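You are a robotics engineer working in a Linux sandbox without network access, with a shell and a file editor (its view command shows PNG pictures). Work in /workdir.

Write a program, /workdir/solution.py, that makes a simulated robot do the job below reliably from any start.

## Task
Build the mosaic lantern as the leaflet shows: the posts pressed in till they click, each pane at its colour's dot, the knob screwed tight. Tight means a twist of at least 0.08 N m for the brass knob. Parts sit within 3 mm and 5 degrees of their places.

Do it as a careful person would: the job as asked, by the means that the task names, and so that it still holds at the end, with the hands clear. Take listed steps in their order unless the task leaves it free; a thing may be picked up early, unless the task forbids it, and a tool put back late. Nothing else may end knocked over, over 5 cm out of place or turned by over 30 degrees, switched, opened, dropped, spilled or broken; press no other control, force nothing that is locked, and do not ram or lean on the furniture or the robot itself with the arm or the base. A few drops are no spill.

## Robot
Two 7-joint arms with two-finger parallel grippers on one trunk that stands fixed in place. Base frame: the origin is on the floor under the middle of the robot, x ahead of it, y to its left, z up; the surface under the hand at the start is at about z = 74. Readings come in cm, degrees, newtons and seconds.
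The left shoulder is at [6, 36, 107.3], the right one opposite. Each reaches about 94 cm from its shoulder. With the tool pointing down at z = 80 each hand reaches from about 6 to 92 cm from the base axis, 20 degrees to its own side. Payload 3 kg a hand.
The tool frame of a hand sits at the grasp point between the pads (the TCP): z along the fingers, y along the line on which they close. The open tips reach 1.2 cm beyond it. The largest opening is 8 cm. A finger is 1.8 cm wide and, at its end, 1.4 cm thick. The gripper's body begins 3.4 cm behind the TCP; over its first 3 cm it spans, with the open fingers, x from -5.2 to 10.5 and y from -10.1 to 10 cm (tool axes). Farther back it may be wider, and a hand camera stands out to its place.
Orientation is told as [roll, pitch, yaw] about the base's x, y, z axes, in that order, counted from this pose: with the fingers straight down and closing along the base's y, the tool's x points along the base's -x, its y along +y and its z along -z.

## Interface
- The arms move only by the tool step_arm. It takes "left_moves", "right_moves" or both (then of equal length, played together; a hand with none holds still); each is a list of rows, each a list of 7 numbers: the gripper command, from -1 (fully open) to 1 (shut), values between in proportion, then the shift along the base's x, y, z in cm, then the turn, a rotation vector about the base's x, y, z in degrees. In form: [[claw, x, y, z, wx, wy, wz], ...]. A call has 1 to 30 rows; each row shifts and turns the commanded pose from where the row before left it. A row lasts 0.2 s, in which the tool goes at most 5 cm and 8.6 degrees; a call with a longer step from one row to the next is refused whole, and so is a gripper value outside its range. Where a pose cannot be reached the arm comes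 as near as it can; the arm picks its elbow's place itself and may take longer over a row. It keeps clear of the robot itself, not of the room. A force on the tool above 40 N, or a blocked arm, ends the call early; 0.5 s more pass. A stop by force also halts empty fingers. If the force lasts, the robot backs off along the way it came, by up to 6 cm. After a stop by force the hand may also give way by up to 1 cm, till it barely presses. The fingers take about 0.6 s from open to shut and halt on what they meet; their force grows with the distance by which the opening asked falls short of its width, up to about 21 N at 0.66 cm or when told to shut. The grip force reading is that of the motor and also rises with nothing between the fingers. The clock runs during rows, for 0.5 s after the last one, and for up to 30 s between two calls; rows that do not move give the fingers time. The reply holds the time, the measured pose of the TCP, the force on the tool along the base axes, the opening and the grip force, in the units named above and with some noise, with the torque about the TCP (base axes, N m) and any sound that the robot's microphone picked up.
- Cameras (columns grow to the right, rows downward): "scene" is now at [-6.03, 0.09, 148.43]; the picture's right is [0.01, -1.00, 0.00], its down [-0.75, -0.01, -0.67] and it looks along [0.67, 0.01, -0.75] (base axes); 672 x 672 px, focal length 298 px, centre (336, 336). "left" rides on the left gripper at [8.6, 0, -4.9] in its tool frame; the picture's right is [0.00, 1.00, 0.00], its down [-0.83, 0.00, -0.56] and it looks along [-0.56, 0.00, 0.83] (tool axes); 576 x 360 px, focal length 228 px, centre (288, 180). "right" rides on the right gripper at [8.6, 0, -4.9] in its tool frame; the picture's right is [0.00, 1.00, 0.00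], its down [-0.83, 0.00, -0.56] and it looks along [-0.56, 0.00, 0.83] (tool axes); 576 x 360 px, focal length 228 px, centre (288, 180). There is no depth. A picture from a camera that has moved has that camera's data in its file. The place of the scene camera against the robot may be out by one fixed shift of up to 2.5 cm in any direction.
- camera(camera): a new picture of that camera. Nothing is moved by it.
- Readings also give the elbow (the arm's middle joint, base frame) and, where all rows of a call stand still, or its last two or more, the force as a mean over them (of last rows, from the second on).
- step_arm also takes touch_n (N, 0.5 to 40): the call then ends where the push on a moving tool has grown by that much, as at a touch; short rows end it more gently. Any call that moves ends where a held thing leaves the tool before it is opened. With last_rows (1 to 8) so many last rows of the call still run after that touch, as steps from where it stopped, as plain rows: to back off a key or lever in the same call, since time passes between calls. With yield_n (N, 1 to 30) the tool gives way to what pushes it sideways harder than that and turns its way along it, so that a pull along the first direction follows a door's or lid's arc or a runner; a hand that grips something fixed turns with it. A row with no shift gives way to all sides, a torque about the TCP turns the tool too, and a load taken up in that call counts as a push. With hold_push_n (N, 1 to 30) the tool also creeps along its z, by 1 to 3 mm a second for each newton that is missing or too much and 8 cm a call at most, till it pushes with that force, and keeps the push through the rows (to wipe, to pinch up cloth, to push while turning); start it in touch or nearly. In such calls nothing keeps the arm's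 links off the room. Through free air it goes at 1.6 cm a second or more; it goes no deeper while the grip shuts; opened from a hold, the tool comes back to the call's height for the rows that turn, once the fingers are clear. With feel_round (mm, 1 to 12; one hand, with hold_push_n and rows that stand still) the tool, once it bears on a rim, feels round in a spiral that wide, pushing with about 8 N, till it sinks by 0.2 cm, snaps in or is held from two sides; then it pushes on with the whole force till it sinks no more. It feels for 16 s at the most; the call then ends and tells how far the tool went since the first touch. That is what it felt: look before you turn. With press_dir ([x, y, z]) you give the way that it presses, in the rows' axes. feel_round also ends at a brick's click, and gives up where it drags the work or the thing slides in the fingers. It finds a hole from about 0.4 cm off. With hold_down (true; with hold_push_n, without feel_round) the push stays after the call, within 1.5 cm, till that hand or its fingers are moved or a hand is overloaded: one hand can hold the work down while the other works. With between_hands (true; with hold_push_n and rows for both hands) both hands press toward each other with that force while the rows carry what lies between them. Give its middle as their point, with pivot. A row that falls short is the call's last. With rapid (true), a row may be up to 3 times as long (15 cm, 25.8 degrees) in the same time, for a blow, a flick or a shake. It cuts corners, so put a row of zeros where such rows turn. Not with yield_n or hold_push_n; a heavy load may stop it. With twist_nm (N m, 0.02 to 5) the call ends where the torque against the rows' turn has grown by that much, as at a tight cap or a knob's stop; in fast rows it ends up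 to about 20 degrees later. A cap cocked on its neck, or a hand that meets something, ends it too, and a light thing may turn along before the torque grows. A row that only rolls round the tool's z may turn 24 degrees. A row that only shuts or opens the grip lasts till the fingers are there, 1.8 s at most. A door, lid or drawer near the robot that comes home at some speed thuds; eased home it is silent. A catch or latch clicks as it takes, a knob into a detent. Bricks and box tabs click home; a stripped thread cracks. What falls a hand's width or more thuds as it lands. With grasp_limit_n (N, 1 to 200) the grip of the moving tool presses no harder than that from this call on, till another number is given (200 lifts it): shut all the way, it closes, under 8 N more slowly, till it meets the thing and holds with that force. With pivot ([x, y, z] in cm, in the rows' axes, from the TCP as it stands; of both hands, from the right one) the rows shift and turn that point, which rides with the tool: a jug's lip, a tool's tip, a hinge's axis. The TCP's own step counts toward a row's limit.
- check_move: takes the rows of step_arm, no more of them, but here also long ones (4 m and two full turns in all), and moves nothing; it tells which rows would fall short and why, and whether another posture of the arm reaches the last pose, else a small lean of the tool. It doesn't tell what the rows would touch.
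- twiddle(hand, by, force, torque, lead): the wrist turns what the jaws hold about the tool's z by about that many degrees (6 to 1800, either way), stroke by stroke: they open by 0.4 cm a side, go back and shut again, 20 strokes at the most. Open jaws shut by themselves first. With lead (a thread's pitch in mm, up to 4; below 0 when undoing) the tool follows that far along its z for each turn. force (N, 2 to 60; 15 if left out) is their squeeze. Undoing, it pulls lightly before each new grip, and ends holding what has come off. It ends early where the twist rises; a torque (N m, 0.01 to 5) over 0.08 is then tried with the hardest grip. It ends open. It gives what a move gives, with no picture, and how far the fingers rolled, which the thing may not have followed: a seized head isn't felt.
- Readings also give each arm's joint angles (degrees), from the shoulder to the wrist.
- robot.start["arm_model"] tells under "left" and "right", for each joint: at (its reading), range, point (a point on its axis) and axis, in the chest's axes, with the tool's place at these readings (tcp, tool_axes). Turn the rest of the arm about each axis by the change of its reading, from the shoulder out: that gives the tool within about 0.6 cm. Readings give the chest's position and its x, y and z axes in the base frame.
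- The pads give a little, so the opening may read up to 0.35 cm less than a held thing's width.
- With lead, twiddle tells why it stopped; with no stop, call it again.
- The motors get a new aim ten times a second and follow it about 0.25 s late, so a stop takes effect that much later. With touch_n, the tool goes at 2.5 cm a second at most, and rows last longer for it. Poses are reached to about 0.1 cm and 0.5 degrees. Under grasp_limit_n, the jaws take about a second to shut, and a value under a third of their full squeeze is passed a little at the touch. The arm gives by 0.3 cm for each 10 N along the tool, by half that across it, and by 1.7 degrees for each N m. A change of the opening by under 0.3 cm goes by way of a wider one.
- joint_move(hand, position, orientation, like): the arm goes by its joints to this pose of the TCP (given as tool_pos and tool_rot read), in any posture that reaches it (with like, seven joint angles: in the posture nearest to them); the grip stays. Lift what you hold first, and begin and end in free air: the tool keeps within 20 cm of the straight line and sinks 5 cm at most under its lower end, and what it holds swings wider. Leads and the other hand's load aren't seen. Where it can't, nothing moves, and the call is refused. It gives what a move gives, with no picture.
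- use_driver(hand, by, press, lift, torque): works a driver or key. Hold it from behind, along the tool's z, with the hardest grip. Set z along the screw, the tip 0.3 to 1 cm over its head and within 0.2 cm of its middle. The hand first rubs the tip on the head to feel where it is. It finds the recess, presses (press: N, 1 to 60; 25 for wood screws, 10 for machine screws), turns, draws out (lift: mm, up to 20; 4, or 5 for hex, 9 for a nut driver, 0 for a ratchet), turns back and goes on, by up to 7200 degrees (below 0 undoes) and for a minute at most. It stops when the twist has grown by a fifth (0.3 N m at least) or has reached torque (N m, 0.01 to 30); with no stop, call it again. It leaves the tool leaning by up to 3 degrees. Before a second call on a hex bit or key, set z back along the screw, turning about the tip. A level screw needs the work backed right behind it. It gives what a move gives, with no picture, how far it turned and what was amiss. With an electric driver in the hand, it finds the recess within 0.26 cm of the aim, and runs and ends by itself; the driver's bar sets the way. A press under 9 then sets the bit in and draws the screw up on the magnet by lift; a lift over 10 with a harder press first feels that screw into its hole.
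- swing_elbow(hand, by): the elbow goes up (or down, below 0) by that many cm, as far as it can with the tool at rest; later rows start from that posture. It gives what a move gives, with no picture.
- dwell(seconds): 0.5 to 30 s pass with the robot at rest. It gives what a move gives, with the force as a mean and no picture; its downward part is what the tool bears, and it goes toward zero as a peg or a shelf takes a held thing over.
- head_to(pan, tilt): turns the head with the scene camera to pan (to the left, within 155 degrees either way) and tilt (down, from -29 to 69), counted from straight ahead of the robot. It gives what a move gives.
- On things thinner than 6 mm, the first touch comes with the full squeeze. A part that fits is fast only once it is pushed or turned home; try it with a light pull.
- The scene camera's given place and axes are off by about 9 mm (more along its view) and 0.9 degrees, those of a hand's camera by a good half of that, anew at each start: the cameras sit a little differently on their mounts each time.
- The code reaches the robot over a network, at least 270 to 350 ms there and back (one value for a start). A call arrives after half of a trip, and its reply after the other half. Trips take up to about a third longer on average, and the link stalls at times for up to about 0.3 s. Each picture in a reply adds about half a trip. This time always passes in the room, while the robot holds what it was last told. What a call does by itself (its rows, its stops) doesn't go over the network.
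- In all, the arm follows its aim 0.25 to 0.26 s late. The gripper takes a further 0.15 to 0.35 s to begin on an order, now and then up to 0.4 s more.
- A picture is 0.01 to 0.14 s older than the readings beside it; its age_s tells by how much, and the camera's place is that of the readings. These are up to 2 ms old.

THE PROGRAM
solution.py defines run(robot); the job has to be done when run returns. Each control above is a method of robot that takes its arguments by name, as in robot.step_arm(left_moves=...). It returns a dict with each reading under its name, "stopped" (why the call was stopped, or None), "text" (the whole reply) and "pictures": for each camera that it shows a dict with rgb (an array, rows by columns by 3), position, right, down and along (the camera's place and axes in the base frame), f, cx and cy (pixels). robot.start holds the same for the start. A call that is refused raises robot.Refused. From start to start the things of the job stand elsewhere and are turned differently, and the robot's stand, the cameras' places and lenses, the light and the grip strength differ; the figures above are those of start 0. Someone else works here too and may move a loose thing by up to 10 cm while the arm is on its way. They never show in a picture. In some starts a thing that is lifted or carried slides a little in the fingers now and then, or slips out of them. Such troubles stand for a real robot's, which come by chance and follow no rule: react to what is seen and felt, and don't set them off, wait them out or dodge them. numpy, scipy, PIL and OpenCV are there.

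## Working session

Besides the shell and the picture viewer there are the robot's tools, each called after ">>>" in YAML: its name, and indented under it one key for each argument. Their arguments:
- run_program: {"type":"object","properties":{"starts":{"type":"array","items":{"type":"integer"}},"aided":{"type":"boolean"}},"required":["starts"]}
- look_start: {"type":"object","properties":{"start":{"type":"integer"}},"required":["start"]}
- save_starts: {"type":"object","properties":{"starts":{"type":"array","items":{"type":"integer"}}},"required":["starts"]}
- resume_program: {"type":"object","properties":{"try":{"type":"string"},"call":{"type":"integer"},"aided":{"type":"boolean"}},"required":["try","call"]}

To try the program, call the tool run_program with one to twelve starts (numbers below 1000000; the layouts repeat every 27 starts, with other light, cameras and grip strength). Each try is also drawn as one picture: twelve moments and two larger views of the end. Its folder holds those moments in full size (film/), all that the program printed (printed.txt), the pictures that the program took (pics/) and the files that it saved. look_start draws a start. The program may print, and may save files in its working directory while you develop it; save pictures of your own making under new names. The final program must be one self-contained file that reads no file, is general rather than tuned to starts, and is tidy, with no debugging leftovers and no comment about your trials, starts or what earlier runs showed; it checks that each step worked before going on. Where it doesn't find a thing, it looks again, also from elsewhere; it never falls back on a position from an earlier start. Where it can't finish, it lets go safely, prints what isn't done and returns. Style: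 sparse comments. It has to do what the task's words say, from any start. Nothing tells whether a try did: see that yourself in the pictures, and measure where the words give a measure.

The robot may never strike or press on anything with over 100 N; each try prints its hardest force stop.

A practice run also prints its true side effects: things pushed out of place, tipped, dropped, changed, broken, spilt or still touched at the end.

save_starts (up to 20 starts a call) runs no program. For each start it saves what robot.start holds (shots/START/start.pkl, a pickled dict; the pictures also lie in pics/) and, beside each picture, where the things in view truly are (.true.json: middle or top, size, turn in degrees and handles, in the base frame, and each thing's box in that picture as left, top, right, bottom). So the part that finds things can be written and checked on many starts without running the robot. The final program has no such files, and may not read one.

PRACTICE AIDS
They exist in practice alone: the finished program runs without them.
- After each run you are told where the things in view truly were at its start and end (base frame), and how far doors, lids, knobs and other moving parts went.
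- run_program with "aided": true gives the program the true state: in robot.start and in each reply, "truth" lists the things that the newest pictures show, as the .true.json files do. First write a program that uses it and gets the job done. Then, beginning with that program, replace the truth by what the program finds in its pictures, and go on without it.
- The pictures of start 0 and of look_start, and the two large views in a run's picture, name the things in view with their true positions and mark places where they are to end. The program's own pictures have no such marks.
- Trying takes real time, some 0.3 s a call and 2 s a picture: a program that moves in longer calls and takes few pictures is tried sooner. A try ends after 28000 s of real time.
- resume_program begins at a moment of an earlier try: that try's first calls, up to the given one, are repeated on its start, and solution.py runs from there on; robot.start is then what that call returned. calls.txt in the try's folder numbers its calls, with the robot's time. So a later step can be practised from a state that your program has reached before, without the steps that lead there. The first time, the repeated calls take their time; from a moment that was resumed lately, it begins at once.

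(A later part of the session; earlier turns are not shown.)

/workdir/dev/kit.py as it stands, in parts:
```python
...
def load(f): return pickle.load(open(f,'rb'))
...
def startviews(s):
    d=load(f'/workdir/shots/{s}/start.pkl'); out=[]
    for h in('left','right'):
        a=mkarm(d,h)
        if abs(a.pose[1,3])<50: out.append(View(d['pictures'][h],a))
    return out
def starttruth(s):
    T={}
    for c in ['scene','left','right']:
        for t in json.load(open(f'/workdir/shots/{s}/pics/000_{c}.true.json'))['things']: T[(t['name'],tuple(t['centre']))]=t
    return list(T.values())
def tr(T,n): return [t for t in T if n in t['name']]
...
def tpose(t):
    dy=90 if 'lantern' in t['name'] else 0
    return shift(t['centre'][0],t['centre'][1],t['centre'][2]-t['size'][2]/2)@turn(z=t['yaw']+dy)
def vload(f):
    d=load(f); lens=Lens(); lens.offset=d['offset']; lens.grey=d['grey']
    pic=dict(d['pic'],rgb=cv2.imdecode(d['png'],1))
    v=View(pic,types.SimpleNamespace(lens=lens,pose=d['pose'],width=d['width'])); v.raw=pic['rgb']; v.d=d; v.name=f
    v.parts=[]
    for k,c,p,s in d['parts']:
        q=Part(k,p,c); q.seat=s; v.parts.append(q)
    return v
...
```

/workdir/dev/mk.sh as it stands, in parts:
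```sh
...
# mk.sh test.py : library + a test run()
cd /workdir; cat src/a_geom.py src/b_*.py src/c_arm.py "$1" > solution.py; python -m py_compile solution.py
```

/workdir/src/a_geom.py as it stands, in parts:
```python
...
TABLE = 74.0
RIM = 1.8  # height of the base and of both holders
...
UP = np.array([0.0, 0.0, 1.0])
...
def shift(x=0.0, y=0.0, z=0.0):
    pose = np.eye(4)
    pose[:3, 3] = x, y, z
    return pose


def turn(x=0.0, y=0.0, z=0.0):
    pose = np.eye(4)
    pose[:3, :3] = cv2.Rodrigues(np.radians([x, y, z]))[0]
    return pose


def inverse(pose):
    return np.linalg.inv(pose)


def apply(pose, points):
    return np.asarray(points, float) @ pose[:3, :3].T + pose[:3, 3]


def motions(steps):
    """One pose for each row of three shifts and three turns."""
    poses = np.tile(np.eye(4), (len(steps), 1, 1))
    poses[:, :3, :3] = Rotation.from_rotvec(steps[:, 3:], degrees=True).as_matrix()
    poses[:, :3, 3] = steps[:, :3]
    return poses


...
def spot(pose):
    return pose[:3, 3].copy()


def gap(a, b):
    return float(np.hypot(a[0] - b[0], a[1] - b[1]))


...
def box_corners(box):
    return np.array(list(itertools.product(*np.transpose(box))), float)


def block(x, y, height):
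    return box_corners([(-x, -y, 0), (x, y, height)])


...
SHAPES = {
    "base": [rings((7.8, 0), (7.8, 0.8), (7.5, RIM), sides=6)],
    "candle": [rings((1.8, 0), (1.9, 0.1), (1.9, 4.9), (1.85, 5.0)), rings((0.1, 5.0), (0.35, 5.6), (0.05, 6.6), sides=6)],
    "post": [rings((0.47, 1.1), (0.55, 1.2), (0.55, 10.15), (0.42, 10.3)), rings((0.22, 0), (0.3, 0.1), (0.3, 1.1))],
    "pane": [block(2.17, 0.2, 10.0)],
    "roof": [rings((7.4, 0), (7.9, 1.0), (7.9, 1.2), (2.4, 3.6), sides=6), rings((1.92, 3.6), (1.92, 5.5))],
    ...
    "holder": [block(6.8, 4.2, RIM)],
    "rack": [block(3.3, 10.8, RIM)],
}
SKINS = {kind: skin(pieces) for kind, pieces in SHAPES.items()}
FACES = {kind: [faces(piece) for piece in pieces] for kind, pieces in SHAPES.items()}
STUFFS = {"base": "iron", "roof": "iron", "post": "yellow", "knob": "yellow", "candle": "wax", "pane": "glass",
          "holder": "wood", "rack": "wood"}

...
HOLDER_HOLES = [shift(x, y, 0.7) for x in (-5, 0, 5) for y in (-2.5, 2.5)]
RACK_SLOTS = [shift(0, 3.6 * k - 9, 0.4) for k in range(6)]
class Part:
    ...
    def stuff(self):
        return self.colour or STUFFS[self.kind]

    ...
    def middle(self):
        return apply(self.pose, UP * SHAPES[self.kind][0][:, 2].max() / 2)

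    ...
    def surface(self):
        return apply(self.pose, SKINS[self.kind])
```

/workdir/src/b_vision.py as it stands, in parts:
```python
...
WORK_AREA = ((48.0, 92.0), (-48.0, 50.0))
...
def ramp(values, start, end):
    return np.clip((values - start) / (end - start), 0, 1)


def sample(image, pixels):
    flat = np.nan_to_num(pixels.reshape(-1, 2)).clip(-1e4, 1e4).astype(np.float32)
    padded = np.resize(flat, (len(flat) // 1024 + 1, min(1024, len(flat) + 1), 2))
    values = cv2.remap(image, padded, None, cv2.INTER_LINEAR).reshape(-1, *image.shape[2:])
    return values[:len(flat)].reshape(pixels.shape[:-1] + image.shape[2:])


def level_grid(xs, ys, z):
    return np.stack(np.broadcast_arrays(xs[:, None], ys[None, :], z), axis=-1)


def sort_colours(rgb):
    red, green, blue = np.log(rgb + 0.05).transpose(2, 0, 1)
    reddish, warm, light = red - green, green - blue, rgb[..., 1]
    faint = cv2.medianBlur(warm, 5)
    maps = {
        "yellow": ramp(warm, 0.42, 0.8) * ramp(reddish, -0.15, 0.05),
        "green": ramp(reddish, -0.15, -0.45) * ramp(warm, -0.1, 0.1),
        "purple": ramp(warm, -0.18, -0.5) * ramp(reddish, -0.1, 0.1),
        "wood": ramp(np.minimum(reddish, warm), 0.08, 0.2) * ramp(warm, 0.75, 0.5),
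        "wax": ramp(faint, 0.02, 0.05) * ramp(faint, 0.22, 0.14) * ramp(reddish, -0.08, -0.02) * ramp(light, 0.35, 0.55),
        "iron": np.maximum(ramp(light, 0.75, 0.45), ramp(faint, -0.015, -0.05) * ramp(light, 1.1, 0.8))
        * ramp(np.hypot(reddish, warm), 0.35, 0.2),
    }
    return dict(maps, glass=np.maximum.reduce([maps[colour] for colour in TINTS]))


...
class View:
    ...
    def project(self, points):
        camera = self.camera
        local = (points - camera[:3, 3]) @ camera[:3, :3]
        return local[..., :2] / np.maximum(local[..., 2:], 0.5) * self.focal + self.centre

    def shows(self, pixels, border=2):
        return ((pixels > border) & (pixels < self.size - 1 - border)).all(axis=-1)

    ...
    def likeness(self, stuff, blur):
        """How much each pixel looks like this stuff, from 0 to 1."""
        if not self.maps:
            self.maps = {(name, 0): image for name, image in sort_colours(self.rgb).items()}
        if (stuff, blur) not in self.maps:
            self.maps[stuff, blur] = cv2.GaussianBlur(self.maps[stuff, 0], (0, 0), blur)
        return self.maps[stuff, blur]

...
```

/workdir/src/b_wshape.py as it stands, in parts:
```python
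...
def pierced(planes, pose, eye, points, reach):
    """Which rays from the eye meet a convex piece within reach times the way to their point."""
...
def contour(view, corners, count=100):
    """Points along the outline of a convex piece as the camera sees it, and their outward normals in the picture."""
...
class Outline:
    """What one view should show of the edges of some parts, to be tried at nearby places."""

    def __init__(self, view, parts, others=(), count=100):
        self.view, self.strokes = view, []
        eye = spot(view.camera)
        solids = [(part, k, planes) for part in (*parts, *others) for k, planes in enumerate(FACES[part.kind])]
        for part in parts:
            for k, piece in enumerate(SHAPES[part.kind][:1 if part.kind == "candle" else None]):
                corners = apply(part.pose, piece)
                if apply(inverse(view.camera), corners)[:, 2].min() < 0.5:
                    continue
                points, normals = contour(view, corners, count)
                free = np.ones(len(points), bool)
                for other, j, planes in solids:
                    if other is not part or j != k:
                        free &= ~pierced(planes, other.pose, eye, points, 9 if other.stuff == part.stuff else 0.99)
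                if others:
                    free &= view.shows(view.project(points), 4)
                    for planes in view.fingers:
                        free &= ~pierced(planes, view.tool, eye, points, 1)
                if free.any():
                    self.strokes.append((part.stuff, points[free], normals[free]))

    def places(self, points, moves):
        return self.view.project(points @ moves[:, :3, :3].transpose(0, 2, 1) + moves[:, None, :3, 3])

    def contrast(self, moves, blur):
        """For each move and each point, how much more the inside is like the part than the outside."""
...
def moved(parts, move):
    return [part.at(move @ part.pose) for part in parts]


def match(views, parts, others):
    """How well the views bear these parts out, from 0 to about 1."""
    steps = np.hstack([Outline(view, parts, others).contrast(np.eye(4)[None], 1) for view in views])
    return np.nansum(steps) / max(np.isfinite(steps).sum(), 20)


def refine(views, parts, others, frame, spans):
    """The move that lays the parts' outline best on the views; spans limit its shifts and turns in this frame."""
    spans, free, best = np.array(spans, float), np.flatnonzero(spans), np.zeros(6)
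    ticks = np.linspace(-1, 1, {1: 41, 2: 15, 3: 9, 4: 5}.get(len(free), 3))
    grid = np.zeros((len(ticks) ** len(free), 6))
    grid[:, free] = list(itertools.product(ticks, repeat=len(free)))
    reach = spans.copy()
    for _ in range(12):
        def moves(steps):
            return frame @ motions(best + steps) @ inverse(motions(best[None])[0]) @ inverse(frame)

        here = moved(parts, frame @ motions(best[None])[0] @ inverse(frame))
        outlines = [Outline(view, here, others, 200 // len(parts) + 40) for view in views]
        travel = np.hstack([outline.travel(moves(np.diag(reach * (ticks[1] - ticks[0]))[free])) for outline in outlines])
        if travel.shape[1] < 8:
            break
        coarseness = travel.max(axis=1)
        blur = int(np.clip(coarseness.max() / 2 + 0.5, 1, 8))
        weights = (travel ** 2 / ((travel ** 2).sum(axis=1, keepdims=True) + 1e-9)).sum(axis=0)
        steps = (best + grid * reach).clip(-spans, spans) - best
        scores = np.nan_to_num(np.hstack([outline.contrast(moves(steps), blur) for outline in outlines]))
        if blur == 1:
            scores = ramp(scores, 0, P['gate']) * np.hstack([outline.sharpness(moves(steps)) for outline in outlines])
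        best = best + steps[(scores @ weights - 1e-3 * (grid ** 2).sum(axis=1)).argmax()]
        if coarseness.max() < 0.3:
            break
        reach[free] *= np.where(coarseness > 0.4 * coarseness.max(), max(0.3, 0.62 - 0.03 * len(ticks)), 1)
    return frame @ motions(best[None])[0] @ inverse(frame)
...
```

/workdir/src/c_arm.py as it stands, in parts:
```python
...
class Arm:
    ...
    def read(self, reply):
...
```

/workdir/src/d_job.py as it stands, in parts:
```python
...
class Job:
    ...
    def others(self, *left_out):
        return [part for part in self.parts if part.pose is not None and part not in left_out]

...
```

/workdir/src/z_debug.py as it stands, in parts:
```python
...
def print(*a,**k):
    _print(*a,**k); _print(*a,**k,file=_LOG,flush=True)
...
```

View /tmp/a.png

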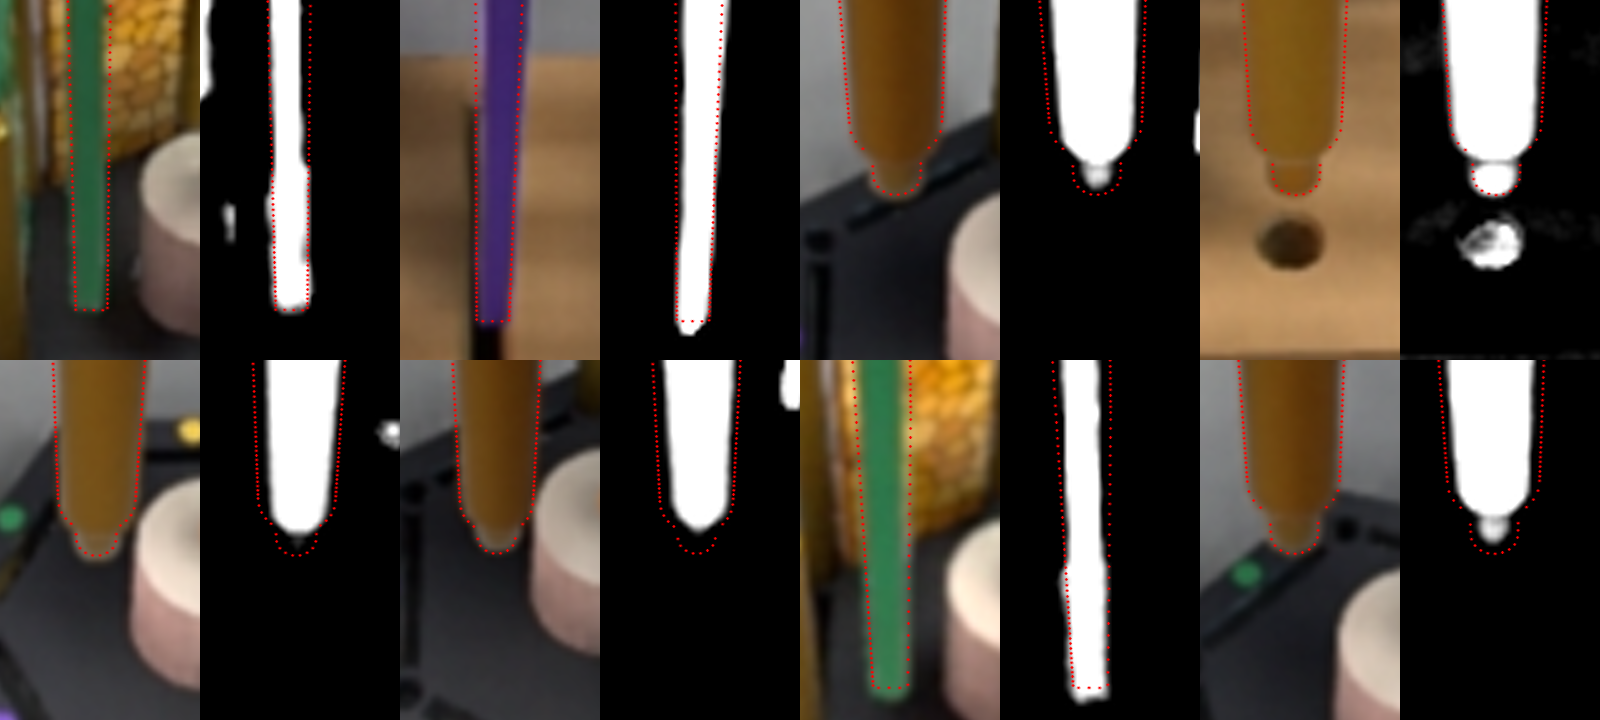

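```bash
cd /workdir && python - <<'E'
p='src/b_vision.py'; s=open(p).read()
s=s.replace('ramp(warm, 0.42, 0.8) * ramp(reddish, -0.15, 0.05)','ramp(warm, 0.3, 0.8) * ramp(reddish, -0.15, 0.05)')
open(p,'w').write(s)
p='src/a_geom.py'; s=open(p).read()
s=s.replace('''    "rack": [block(3.3, 10.8, RIM)],
''','''    "rack": [block(3.3, 10.8, RIM)],
    "grip": [box_corners([(-3.5, -1, -4), (3.5, 1, 2.5)])],  # round the TCP: the end of a long part that shows badly
''')
s=s.replace('"holder": "wood", "rack": "wood"}','"holder": "wood", "rack": "wood", "grip": None}')
open(p,'w').write(s)
p='dev/t_var.py'; s=open(p).read()
s=s.replace("        T=shift","        if held: others.append(Part('grip',v.tool))\n        T=shift")
open(p,'w').write(s)
E
python dev/t_var.py "[{},dict(ext=2),dict(ext=1.5,gate=.8),dict(ext=1.5,gate=.8,pow=.7,clip=.5)]"; for s in 8 9; do grep "   base " runs/018_start$s/log.txt | awk '{printf "%s %s %s %s | ", $2,$3,$4,$NF}'; echo; grep -B1 "held.*d(tool)" runs/018_start$s/log.txt | grep -B1 -E " [12]\.[0-9]+ *\] tilt" | cut -c1-70; done; python - <<'E'
import pickle
for s,n in((8,105),(9,103)):
    print([t for t in pickle.load(open(f'/workdir/runs/018_start{s}/v{n}_take.pkl','rb'))['truth'] if 'roof' in t['name']][0]['yaw'])
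E
```

```text
{}
   pane aim  med +0.01 mad 0.09 out 0 worst -0.23 015_start2/v071_aim
   pane lift med -0.00 mad 0.08 out 1 worst -0.31 018_start8/v085_take
   pane see  med +0.07 mad 0.05 out 1 worst -1.09 018_start4/v080_take
   post aim  med -0.06 mad 0.13 out 0 worst -0.17 018_start8/v036_aim
   post lift med -0.13 mad 0.83 out 30 worst -2.00 018_start6/v042_take
   post see  med -0.01 mad 0.05 out 0 worst -0.11 018_start4/v053_take
{'ext': 2}
   pane aim  med +0.01 mad 0.09 out 0 worst -0.23 015_start2/v071_aim
   pane lift med -0.01 mad 0.08 out 2 worst -0.34 018_start8/v085_take
   pane see  med +0.05 mad 0.05 out 2 worst -1.08 018_start4/v080_take
   post aim  med -0.12 mad 0.08 out 3 worst -0.20 018_start8/v036_aim
   post lift med -1.63 mad 0.54 out 37 worst -2.00 018_start9/v024_take
   post see  med -0.01 mad 0.05 out 0 worst -0.12 018_start4/v053_take
{'ext': 1.5, 'gate': 0.8}
   pane aim  med +0.01 mad 0.09 out 0 worst -0.23 015_start2/v071_aim
   pane lift med -0.01 mad 0.06 out 1 worst -0.29 018_start8/v085_take
   pane see  med +0.07 mad 0.06 out 1 worst -1.10 018_start4/v080_take
   post aim  med -0.06 mad 0.13 out 2 worst +0.71 015_start3/v029_aim
   post lift med -0.06 mad 0.17 out 20 worst -1.98 018_start9/v024_take
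   post see  med -0.00 mad 0.05 out 0 worst -0.08 015_start3/v038_take
{'ext': 1.5, 'gate': 0.8, 'pow': 0.7, 'clip': 0.5}
   pane aim  med +0.03 mad 0.13 out 1 worst -0.23 015_start2/v071_aim
   pane lift med -0.03 mad 0.09 out 0 worst -0.26 018_start8/v085_take
   pane see  med +0.08 mad 0.07 out 1 worst -1.12 018_start4/v080_take
   post aim  med +0.00 mad 0.17 out 5 worst +0.71 015_start3/v029_aim
   post lift med -0.03 mad 0.08 out 6 worst -2.05 018_start9/v024_take
   post see  med +0.00 mad 0.05 out 0 worst +0.08 015_start2/v044_take
True [72.848 -8.566 57.56 | True [64.293 -3.259 54.52 | True [64.308 -3.27 54.09 | True [64.315 -3.241 54.12 | True [64.332 -3.254 54.08 | True [64.331 -3.293 54.14 | True [64.338 -3.301 54.02 | True [64.321 -3.256 54.17 | True [64.318 -3.272 54.24 | True [64.309 -3.277 54.22 | True [64.323 -3.281 54.15 | False [64.323 -3.281 54.15 | False [64.3 -3.3 54.15 | False [64.3 -3.3 54.15 | False [64.3 -3.3 54.15 | False [64.3 -3.3 54.15 | 
   PIC 34 take
   held 179.3 post d(tool) [-0.03  0.07  1.85] tilt 1
--
   PIC 85 take
   held 467.1 green pane d(tool) [0.33 0.04 1.03] tilt 0
True [75.696 -5.149 56.87 | True [63.64 -3.578 54.87 | True [63.635 -3.611 54.83 | True [63.657 -3.629 54.78 | True [63.683 -3.642 54.53 | True [63.663 -3.722 54.76 | True [63.661 -3.723 54.75 | True [63.602 -3.812 55.64 | True [63.633 -3.857 55.63 | True [63.621 -3.866 55.63 | True [63.609 -3.808 55.6 | True [63.62 -3.817 55.55 | False [63.62 -3.817 55.55 | False [63.6 -3.8 55.55 | False [63.6 -3.8 55.55 | False [63.6 -3.8 55.55 | 
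   PIC 30 take
   held 162.4 post d(tool) [0.08 0.   2.53] tilt 0
-91.0
-97.0
```

```bash
cd /workdir && python - <<'E'
p='src/b_wshape.py'; s=open(p).read()
s=s.replace("        if blur == 1:\n","        if coarseness.max() < 1.1:\n")
s=s.replace("P=dict(","""

def search(views, parts, others, yaws):
    \"\"\"Where in the work area these parts, given about the origin, show best: (match, move).\"\"\"
    offsets = level_grid(np.arange(-4, 4, 0.5), np.arange(-4, 4, 0.5), 0.0).reshape(-1, 3)
    moves = motions(np.c_[offsets, 0 * offsets])
    rivals = [part.surface()[::4, :2] for part in others if part.stuff == parts[0].stuff and len(parts) == 1]
    found = []
    for centre in level_grid(*(np.arange(low + 4, high, 8) for low, high in WORK_AREA), TABLE).reshape(-1, 3):
        places = centre + offsets + parts[0].middle[2] * UP
        likely = np.max([sample(view.likeness(parts[0].stuff, 2), view.project(places)) for view in views], axis=0) > 0.2
        for points in rivals:
            likely &= np.linalg.norm(places[:, None, :2] - points, axis=-1).min(axis=1) > 0.9
        for yaw in yaws if likely.any() else ():
            pose = shift(*centre) @ turn(z=yaw)
            outlines = [Outline(view, moved(parts, pose), None, 16 + 32 // len(parts)) for view in views]
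            scores = share(np.hstack([outline.contrast(moves[likely], 2) for outline in outlines]))
            found.append((scores.max(), moves[likely][scores.argmax()] @ pose))
    found.sort(key=lambda item: -item[0])
    tried, best = [], (0, None)
    for _, pose in found:
        if len(tried) < 4 and all(gap(spot(pose), place) > 2.5 for place in tried):
            tried.append(spot(pose))
            pose = refine(views, moved(parts, pose), others, pose, (0.8, 0.8, 0, 0, 0, 8 * (len(yaws) > 1))) @ pose
            best = max(best, (match(views, moved(parts, pose), others), pose), key=lambda item: item[0])
    return best
P=dict(""")
s=s.replace('''    steps = np.hstack([Outline(view, parts, others).contrast(np.eye(4)[None], 1) for view in views])
    return np.nansum(steps) / max(np.isfinite(steps).sum(), 20)
''','''    outlines = [Outline(view, parts, others) for view in views]
    steps = np.hstack([outline.contrast(np.eye(4)[None], 1) for outline in outlines])
    return np.nansum(steps) / max(np.isfinite(steps).sum(), 0.25 * max(outline.length for outline in outlines), 1)
''')
s=s.replace('''def match(views''','''def share(steps):
    return np.nansum(steps, axis=1) / np.maximum(np.isfinite(steps).sum(axis=1), 0.45 * steps.shape[1] + 1)


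def match(views''')
a=s.index("    def __init__(self, view, parts, others=()"); b=s.index("    def places(")
s=s[:a]+'''    def __init__(self, view, parts, others, count=100):
        """With None for the others, nothing is taken to be hidden."""
        self.view, self.strokes, self.length = view, [], 0
        for part in parts:
            for k, piece in enumerate(SHAPES[part.kind][:2 if part.kind in ("post", "knob") else 1]):
                corners = apply(part.pose, piece)
                if apply(inverse(view.camera), corners)[:, 2].min() < 0.5:
                    continue
                points, normals = contour(view, corners, count)
                self.length += len(points)
                if others is not None:
                    free = self.in_sight(points, part, k, (*parts, *others))
                    points, normals = points[free], normals[free]
                if len(points):
                    self.strokes.append((part.stuff, points, normals))

    def in_sight(self, points, part, piece, everything):
        """Which points of a piece are neither hidden nor seen against the same stuff."""
        view, eye = self.view, spot(self.view.camera)
        free = view.shows(view.project(points), 4)
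        for planes in view.fingers:
            free &= ~pierced(planes, view.tool, eye, points, 1)
        for other in everything:
            for k, planes in enumerate(FACES[other.kind]):
                if other is not part or k != piece:
                    free &= ~pierced(planes, other.pose, eye, points, 9 if other.stuff == part.stuff else 0.99)
        return free

'''+s[b:]
open(p,'w').write(s)
E
python dev/t_var.py "[{},dict(ext=1.5,gate=.8),dict(ext=1.5,gate=.8,pow=.7,clip=.5)]"
cat > dev/t_find.py <<'E'
exec(open('/workdir/dev/kit.py').read())
def sets():
    for run in sorted(glob.glob('runs/01[58]_*')+glob.glob('runs/02*')):
        F=sorted(glob.glob(run+'/v00[12]_overview.pkl'))
        if len(F)<2 or run[5:8] in('016','017'): continue
        V=[vload(f) for f in F]; T=list({(t['name'],tuple(t['centre'])):t for v in V for t in v.d['truth'] or []}.values())
        for v in V:
            later=[d for d in map(load,sorted(glob.glob(run+'/v0[12]*.pkl'))[::-1]) if d['hand']==v.d['hand']]; v.lens.offset=later[0]['offset']
        if T: yield run,V,T
    for s in range(int(sys.argv[1])):
        V=startviews(s)
        if len(V)==2: yield s,V,starttruth(s)
for name,V,T in sets():
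    t0=time.time(); out=[]; known=[Part('base',tpose(tr(T,'lantern base')[0]))]
    for kind,n,yaws in(('holder','brass post',range(0,180,10)),('rack','mosaic pane',range(0,180,6)),('roof','lantern roof',range(0,60,10)),('candle','candle',[0]),('knob','brass knob',[0])):
        G=[Part(kind,np.eye(4))]+[Part('post',h) for h in HOLDER_HOLES if kind=='holder']+[Part('pane',h) for h in RACK_SLOTS if kind=='rack']
        q,pose=search(V,G,known,yaws); ts=tr(T,n)
        if pose is None or not ts: out.append(f'{kind} NONE/{len(ts)}'); continue
        known+=moved(G,pose); e=gap(np.mean([t['centre'] for t in ts],0),spot(pose))
        out.append(f'{kind} {q:.2f} {e:.1f}'+('!!' if e>1 else ''))
    print(name,*out,f'{time.time()-t0:.0f}s',sep=' | ',flush=True)
E
python dev/t_find.py 12
```

```text
{}
   pane aim  med +0.00 mad 0.09 out 0 worst -0.23 015_start2/v071_aim
   pane lift med +0.00 mad 0.05 out 1 worst -0.31 018_start8/v085_take
   pane see  med +0.06 mad 0.04 out 1 worst -1.10 018_start4/v080_take
   post aim  med +0.29 mad 0.37 out 28 worst +0.75 015_start2/v035_aim
   post lift med -0.03 mad 0.09 out 2 worst -1.98 018_start9/v024_take
   post see  med -0.01 mad 0.06 out 3 worst -0.77 015_start3/v020_take
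{'ext': 1.5, 'gate': 0.8}
   pane aim  med +0.01 mad 0.09 out 0 worst -0.23 015_start2/v071_aim
   pane lift med -0.01 mad 0.06 out 1 worst -0.29 018_start8/v085_take
   pane see  med +0.07 mad 0.06 out 1 worst -1.10 018_start4/v080_take
   post aim  med +0.43 mad 0.42 out 32 worst +1.00 018_start5/v048_aim
   post lift med -0.03 mad 0.09 out 3 worst -1.98 018_start9/v024_take
   post see  med -0.01 mad 0.05 out 1 worst -0.55 018_start7/v021_take
{'ext': 1.5, 'gate': 0.8, 'pow': 0.7, 'clip': 0.5}
   pane aim  med +0.03 mad 0.13 out 1 worst -0.23 015_start2/v071_aim
   pane lift med -0.03 mad 0.09 out 0 worst -0.26 018_start8/v085_take
   pane see  med +0.08 mad 0.07 out 1 worst -1.10 018_start4/v080_take
   post aim  med +0.43 mad 0.42 out 31 worst +1.00 018_start5/v048_aim
   post lift med -0.03 mad 0.09 out 2 worst -2.05 018_start9/v024_take
   post see  med +0.00 mad 0.05 out 1 worst -0.55 018_start7/v021_take
runs/015_start1 | holder 0.74 0.1 | rack 0.42 0.1 | roof 0.82 0.1 | candle 0.75 0.1 | knob 0.71 0.1 | 14s
runs/015_start2 | holder 0.67 0.1 | rack 0.40 0.3 | roof 0.80 0.2 | candle 0.72 0.1 | knob 0.59 0.0 | 16s
runs/015_start3 | holder 0.66 0.1 | rack 0.40 0.1 | roof 0.83 0.2 | candle 0.80 0.1 | knob 0.72 0.0 | 14s
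runs/018_start4 | holder 0.72 0.1 | rack 0.44 0.1 | roof 0.79 0.2 | candle 0.79 0.1 | knob 0.62 0.1 | 14s
runs/018_start5 | holder 0.71 0.1 | rack 0.41 0.2 | roof 0.84 0.2 | candle 0.73 0.1 | knob 0.61 0.1 | 15s
runs/018_start6 | holder 0.72 0.2 | rack 0.45 0.3 | roof 0.71 0.4 | candle 0.64 0.1 | knob 0.65 0.1 | 15s
runs/018_start7 | holder 0.72 0.1 | rack 0.45 0.2 | roof 0.85 0.1 | candle 0.75 0.0 | knob 0.74 0.1 | 15s
runs/018_start8 | holder 0.60 0.4 | rack 0.38 0.6 | roof 0.79 0.2 | candle 0.73 0.1 | knob 0.57 0.0 | 15s
runs/018_start9 | holder 0.72 0.1 | rack 0.43 0.2 | roof 0.86 0.0 | candle 0.75 0.1 | knob 0.68 0.0 | 15s
0 | holder 0.54 0.3 | rack 0.38 0.7 | roof 0.69 0.1 | candle 0.74 0.1 | knob 0.58 0.2 | 13s
1 | holder 0.60 0.6 | rack 0.27 7.7!! | roof 0.56 0.5 | candle 0.71 0.3 | knob 0.76 0.3 | 12s
2 | holder 0.66 0.1 | rack 0.42 0.1 | roof 0.69 0.2 | candle 0.56 0.1 | knob 0.58 0.1 | 14s
4 | holder 0.68 0.5 | rack 0.38 0.6 | roof 0.78 0.4 | candle 0.77 0.3 | knob 0.60 0.4 | 14s
5 | holder 0.61 0.3 | rack 0.26 0.6 | roof 0.63 0.2 | candle 0.57 0.5 | knob 0.50 0.0 | 15s
6 | holder 0.69 0.4 | rack 0.39 0.5 | roof 0.58 0.2 | candle 0.76 0.5 | knob 0.61 0.5 | 15s
7 | holder 0.74 0.5 | rack 0.51 0.6 | roof 0.70 0.6 | candle 0.55 0.5 | knob 0.74 0.4 | 15s
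8 | holder 0.55 0.4 | rack 0.40 0.7 | roof 0.79 0.6 | candle 0.68 0.5 | knob 0.49 0.4 | 14s
9 | holder 0.65 0.2 | rack 0.50 0.3 | roof 0.73 0.2 | candle 0.61 0.2 | knob 0.48 59.2!! | 13s
10 | holder 0.74 0.3 | rack 0.36 0.3 | roof 0.57 0.5 | candle 0.62 0.5 | knob 0.58 0.2 | 14s
11 | holder 0.33 1.1!! | rack 0.29 0.9 | roof 0.77 0.7 | candle 0.51 0.7 | knob 0.52 0.7 | 14s
```

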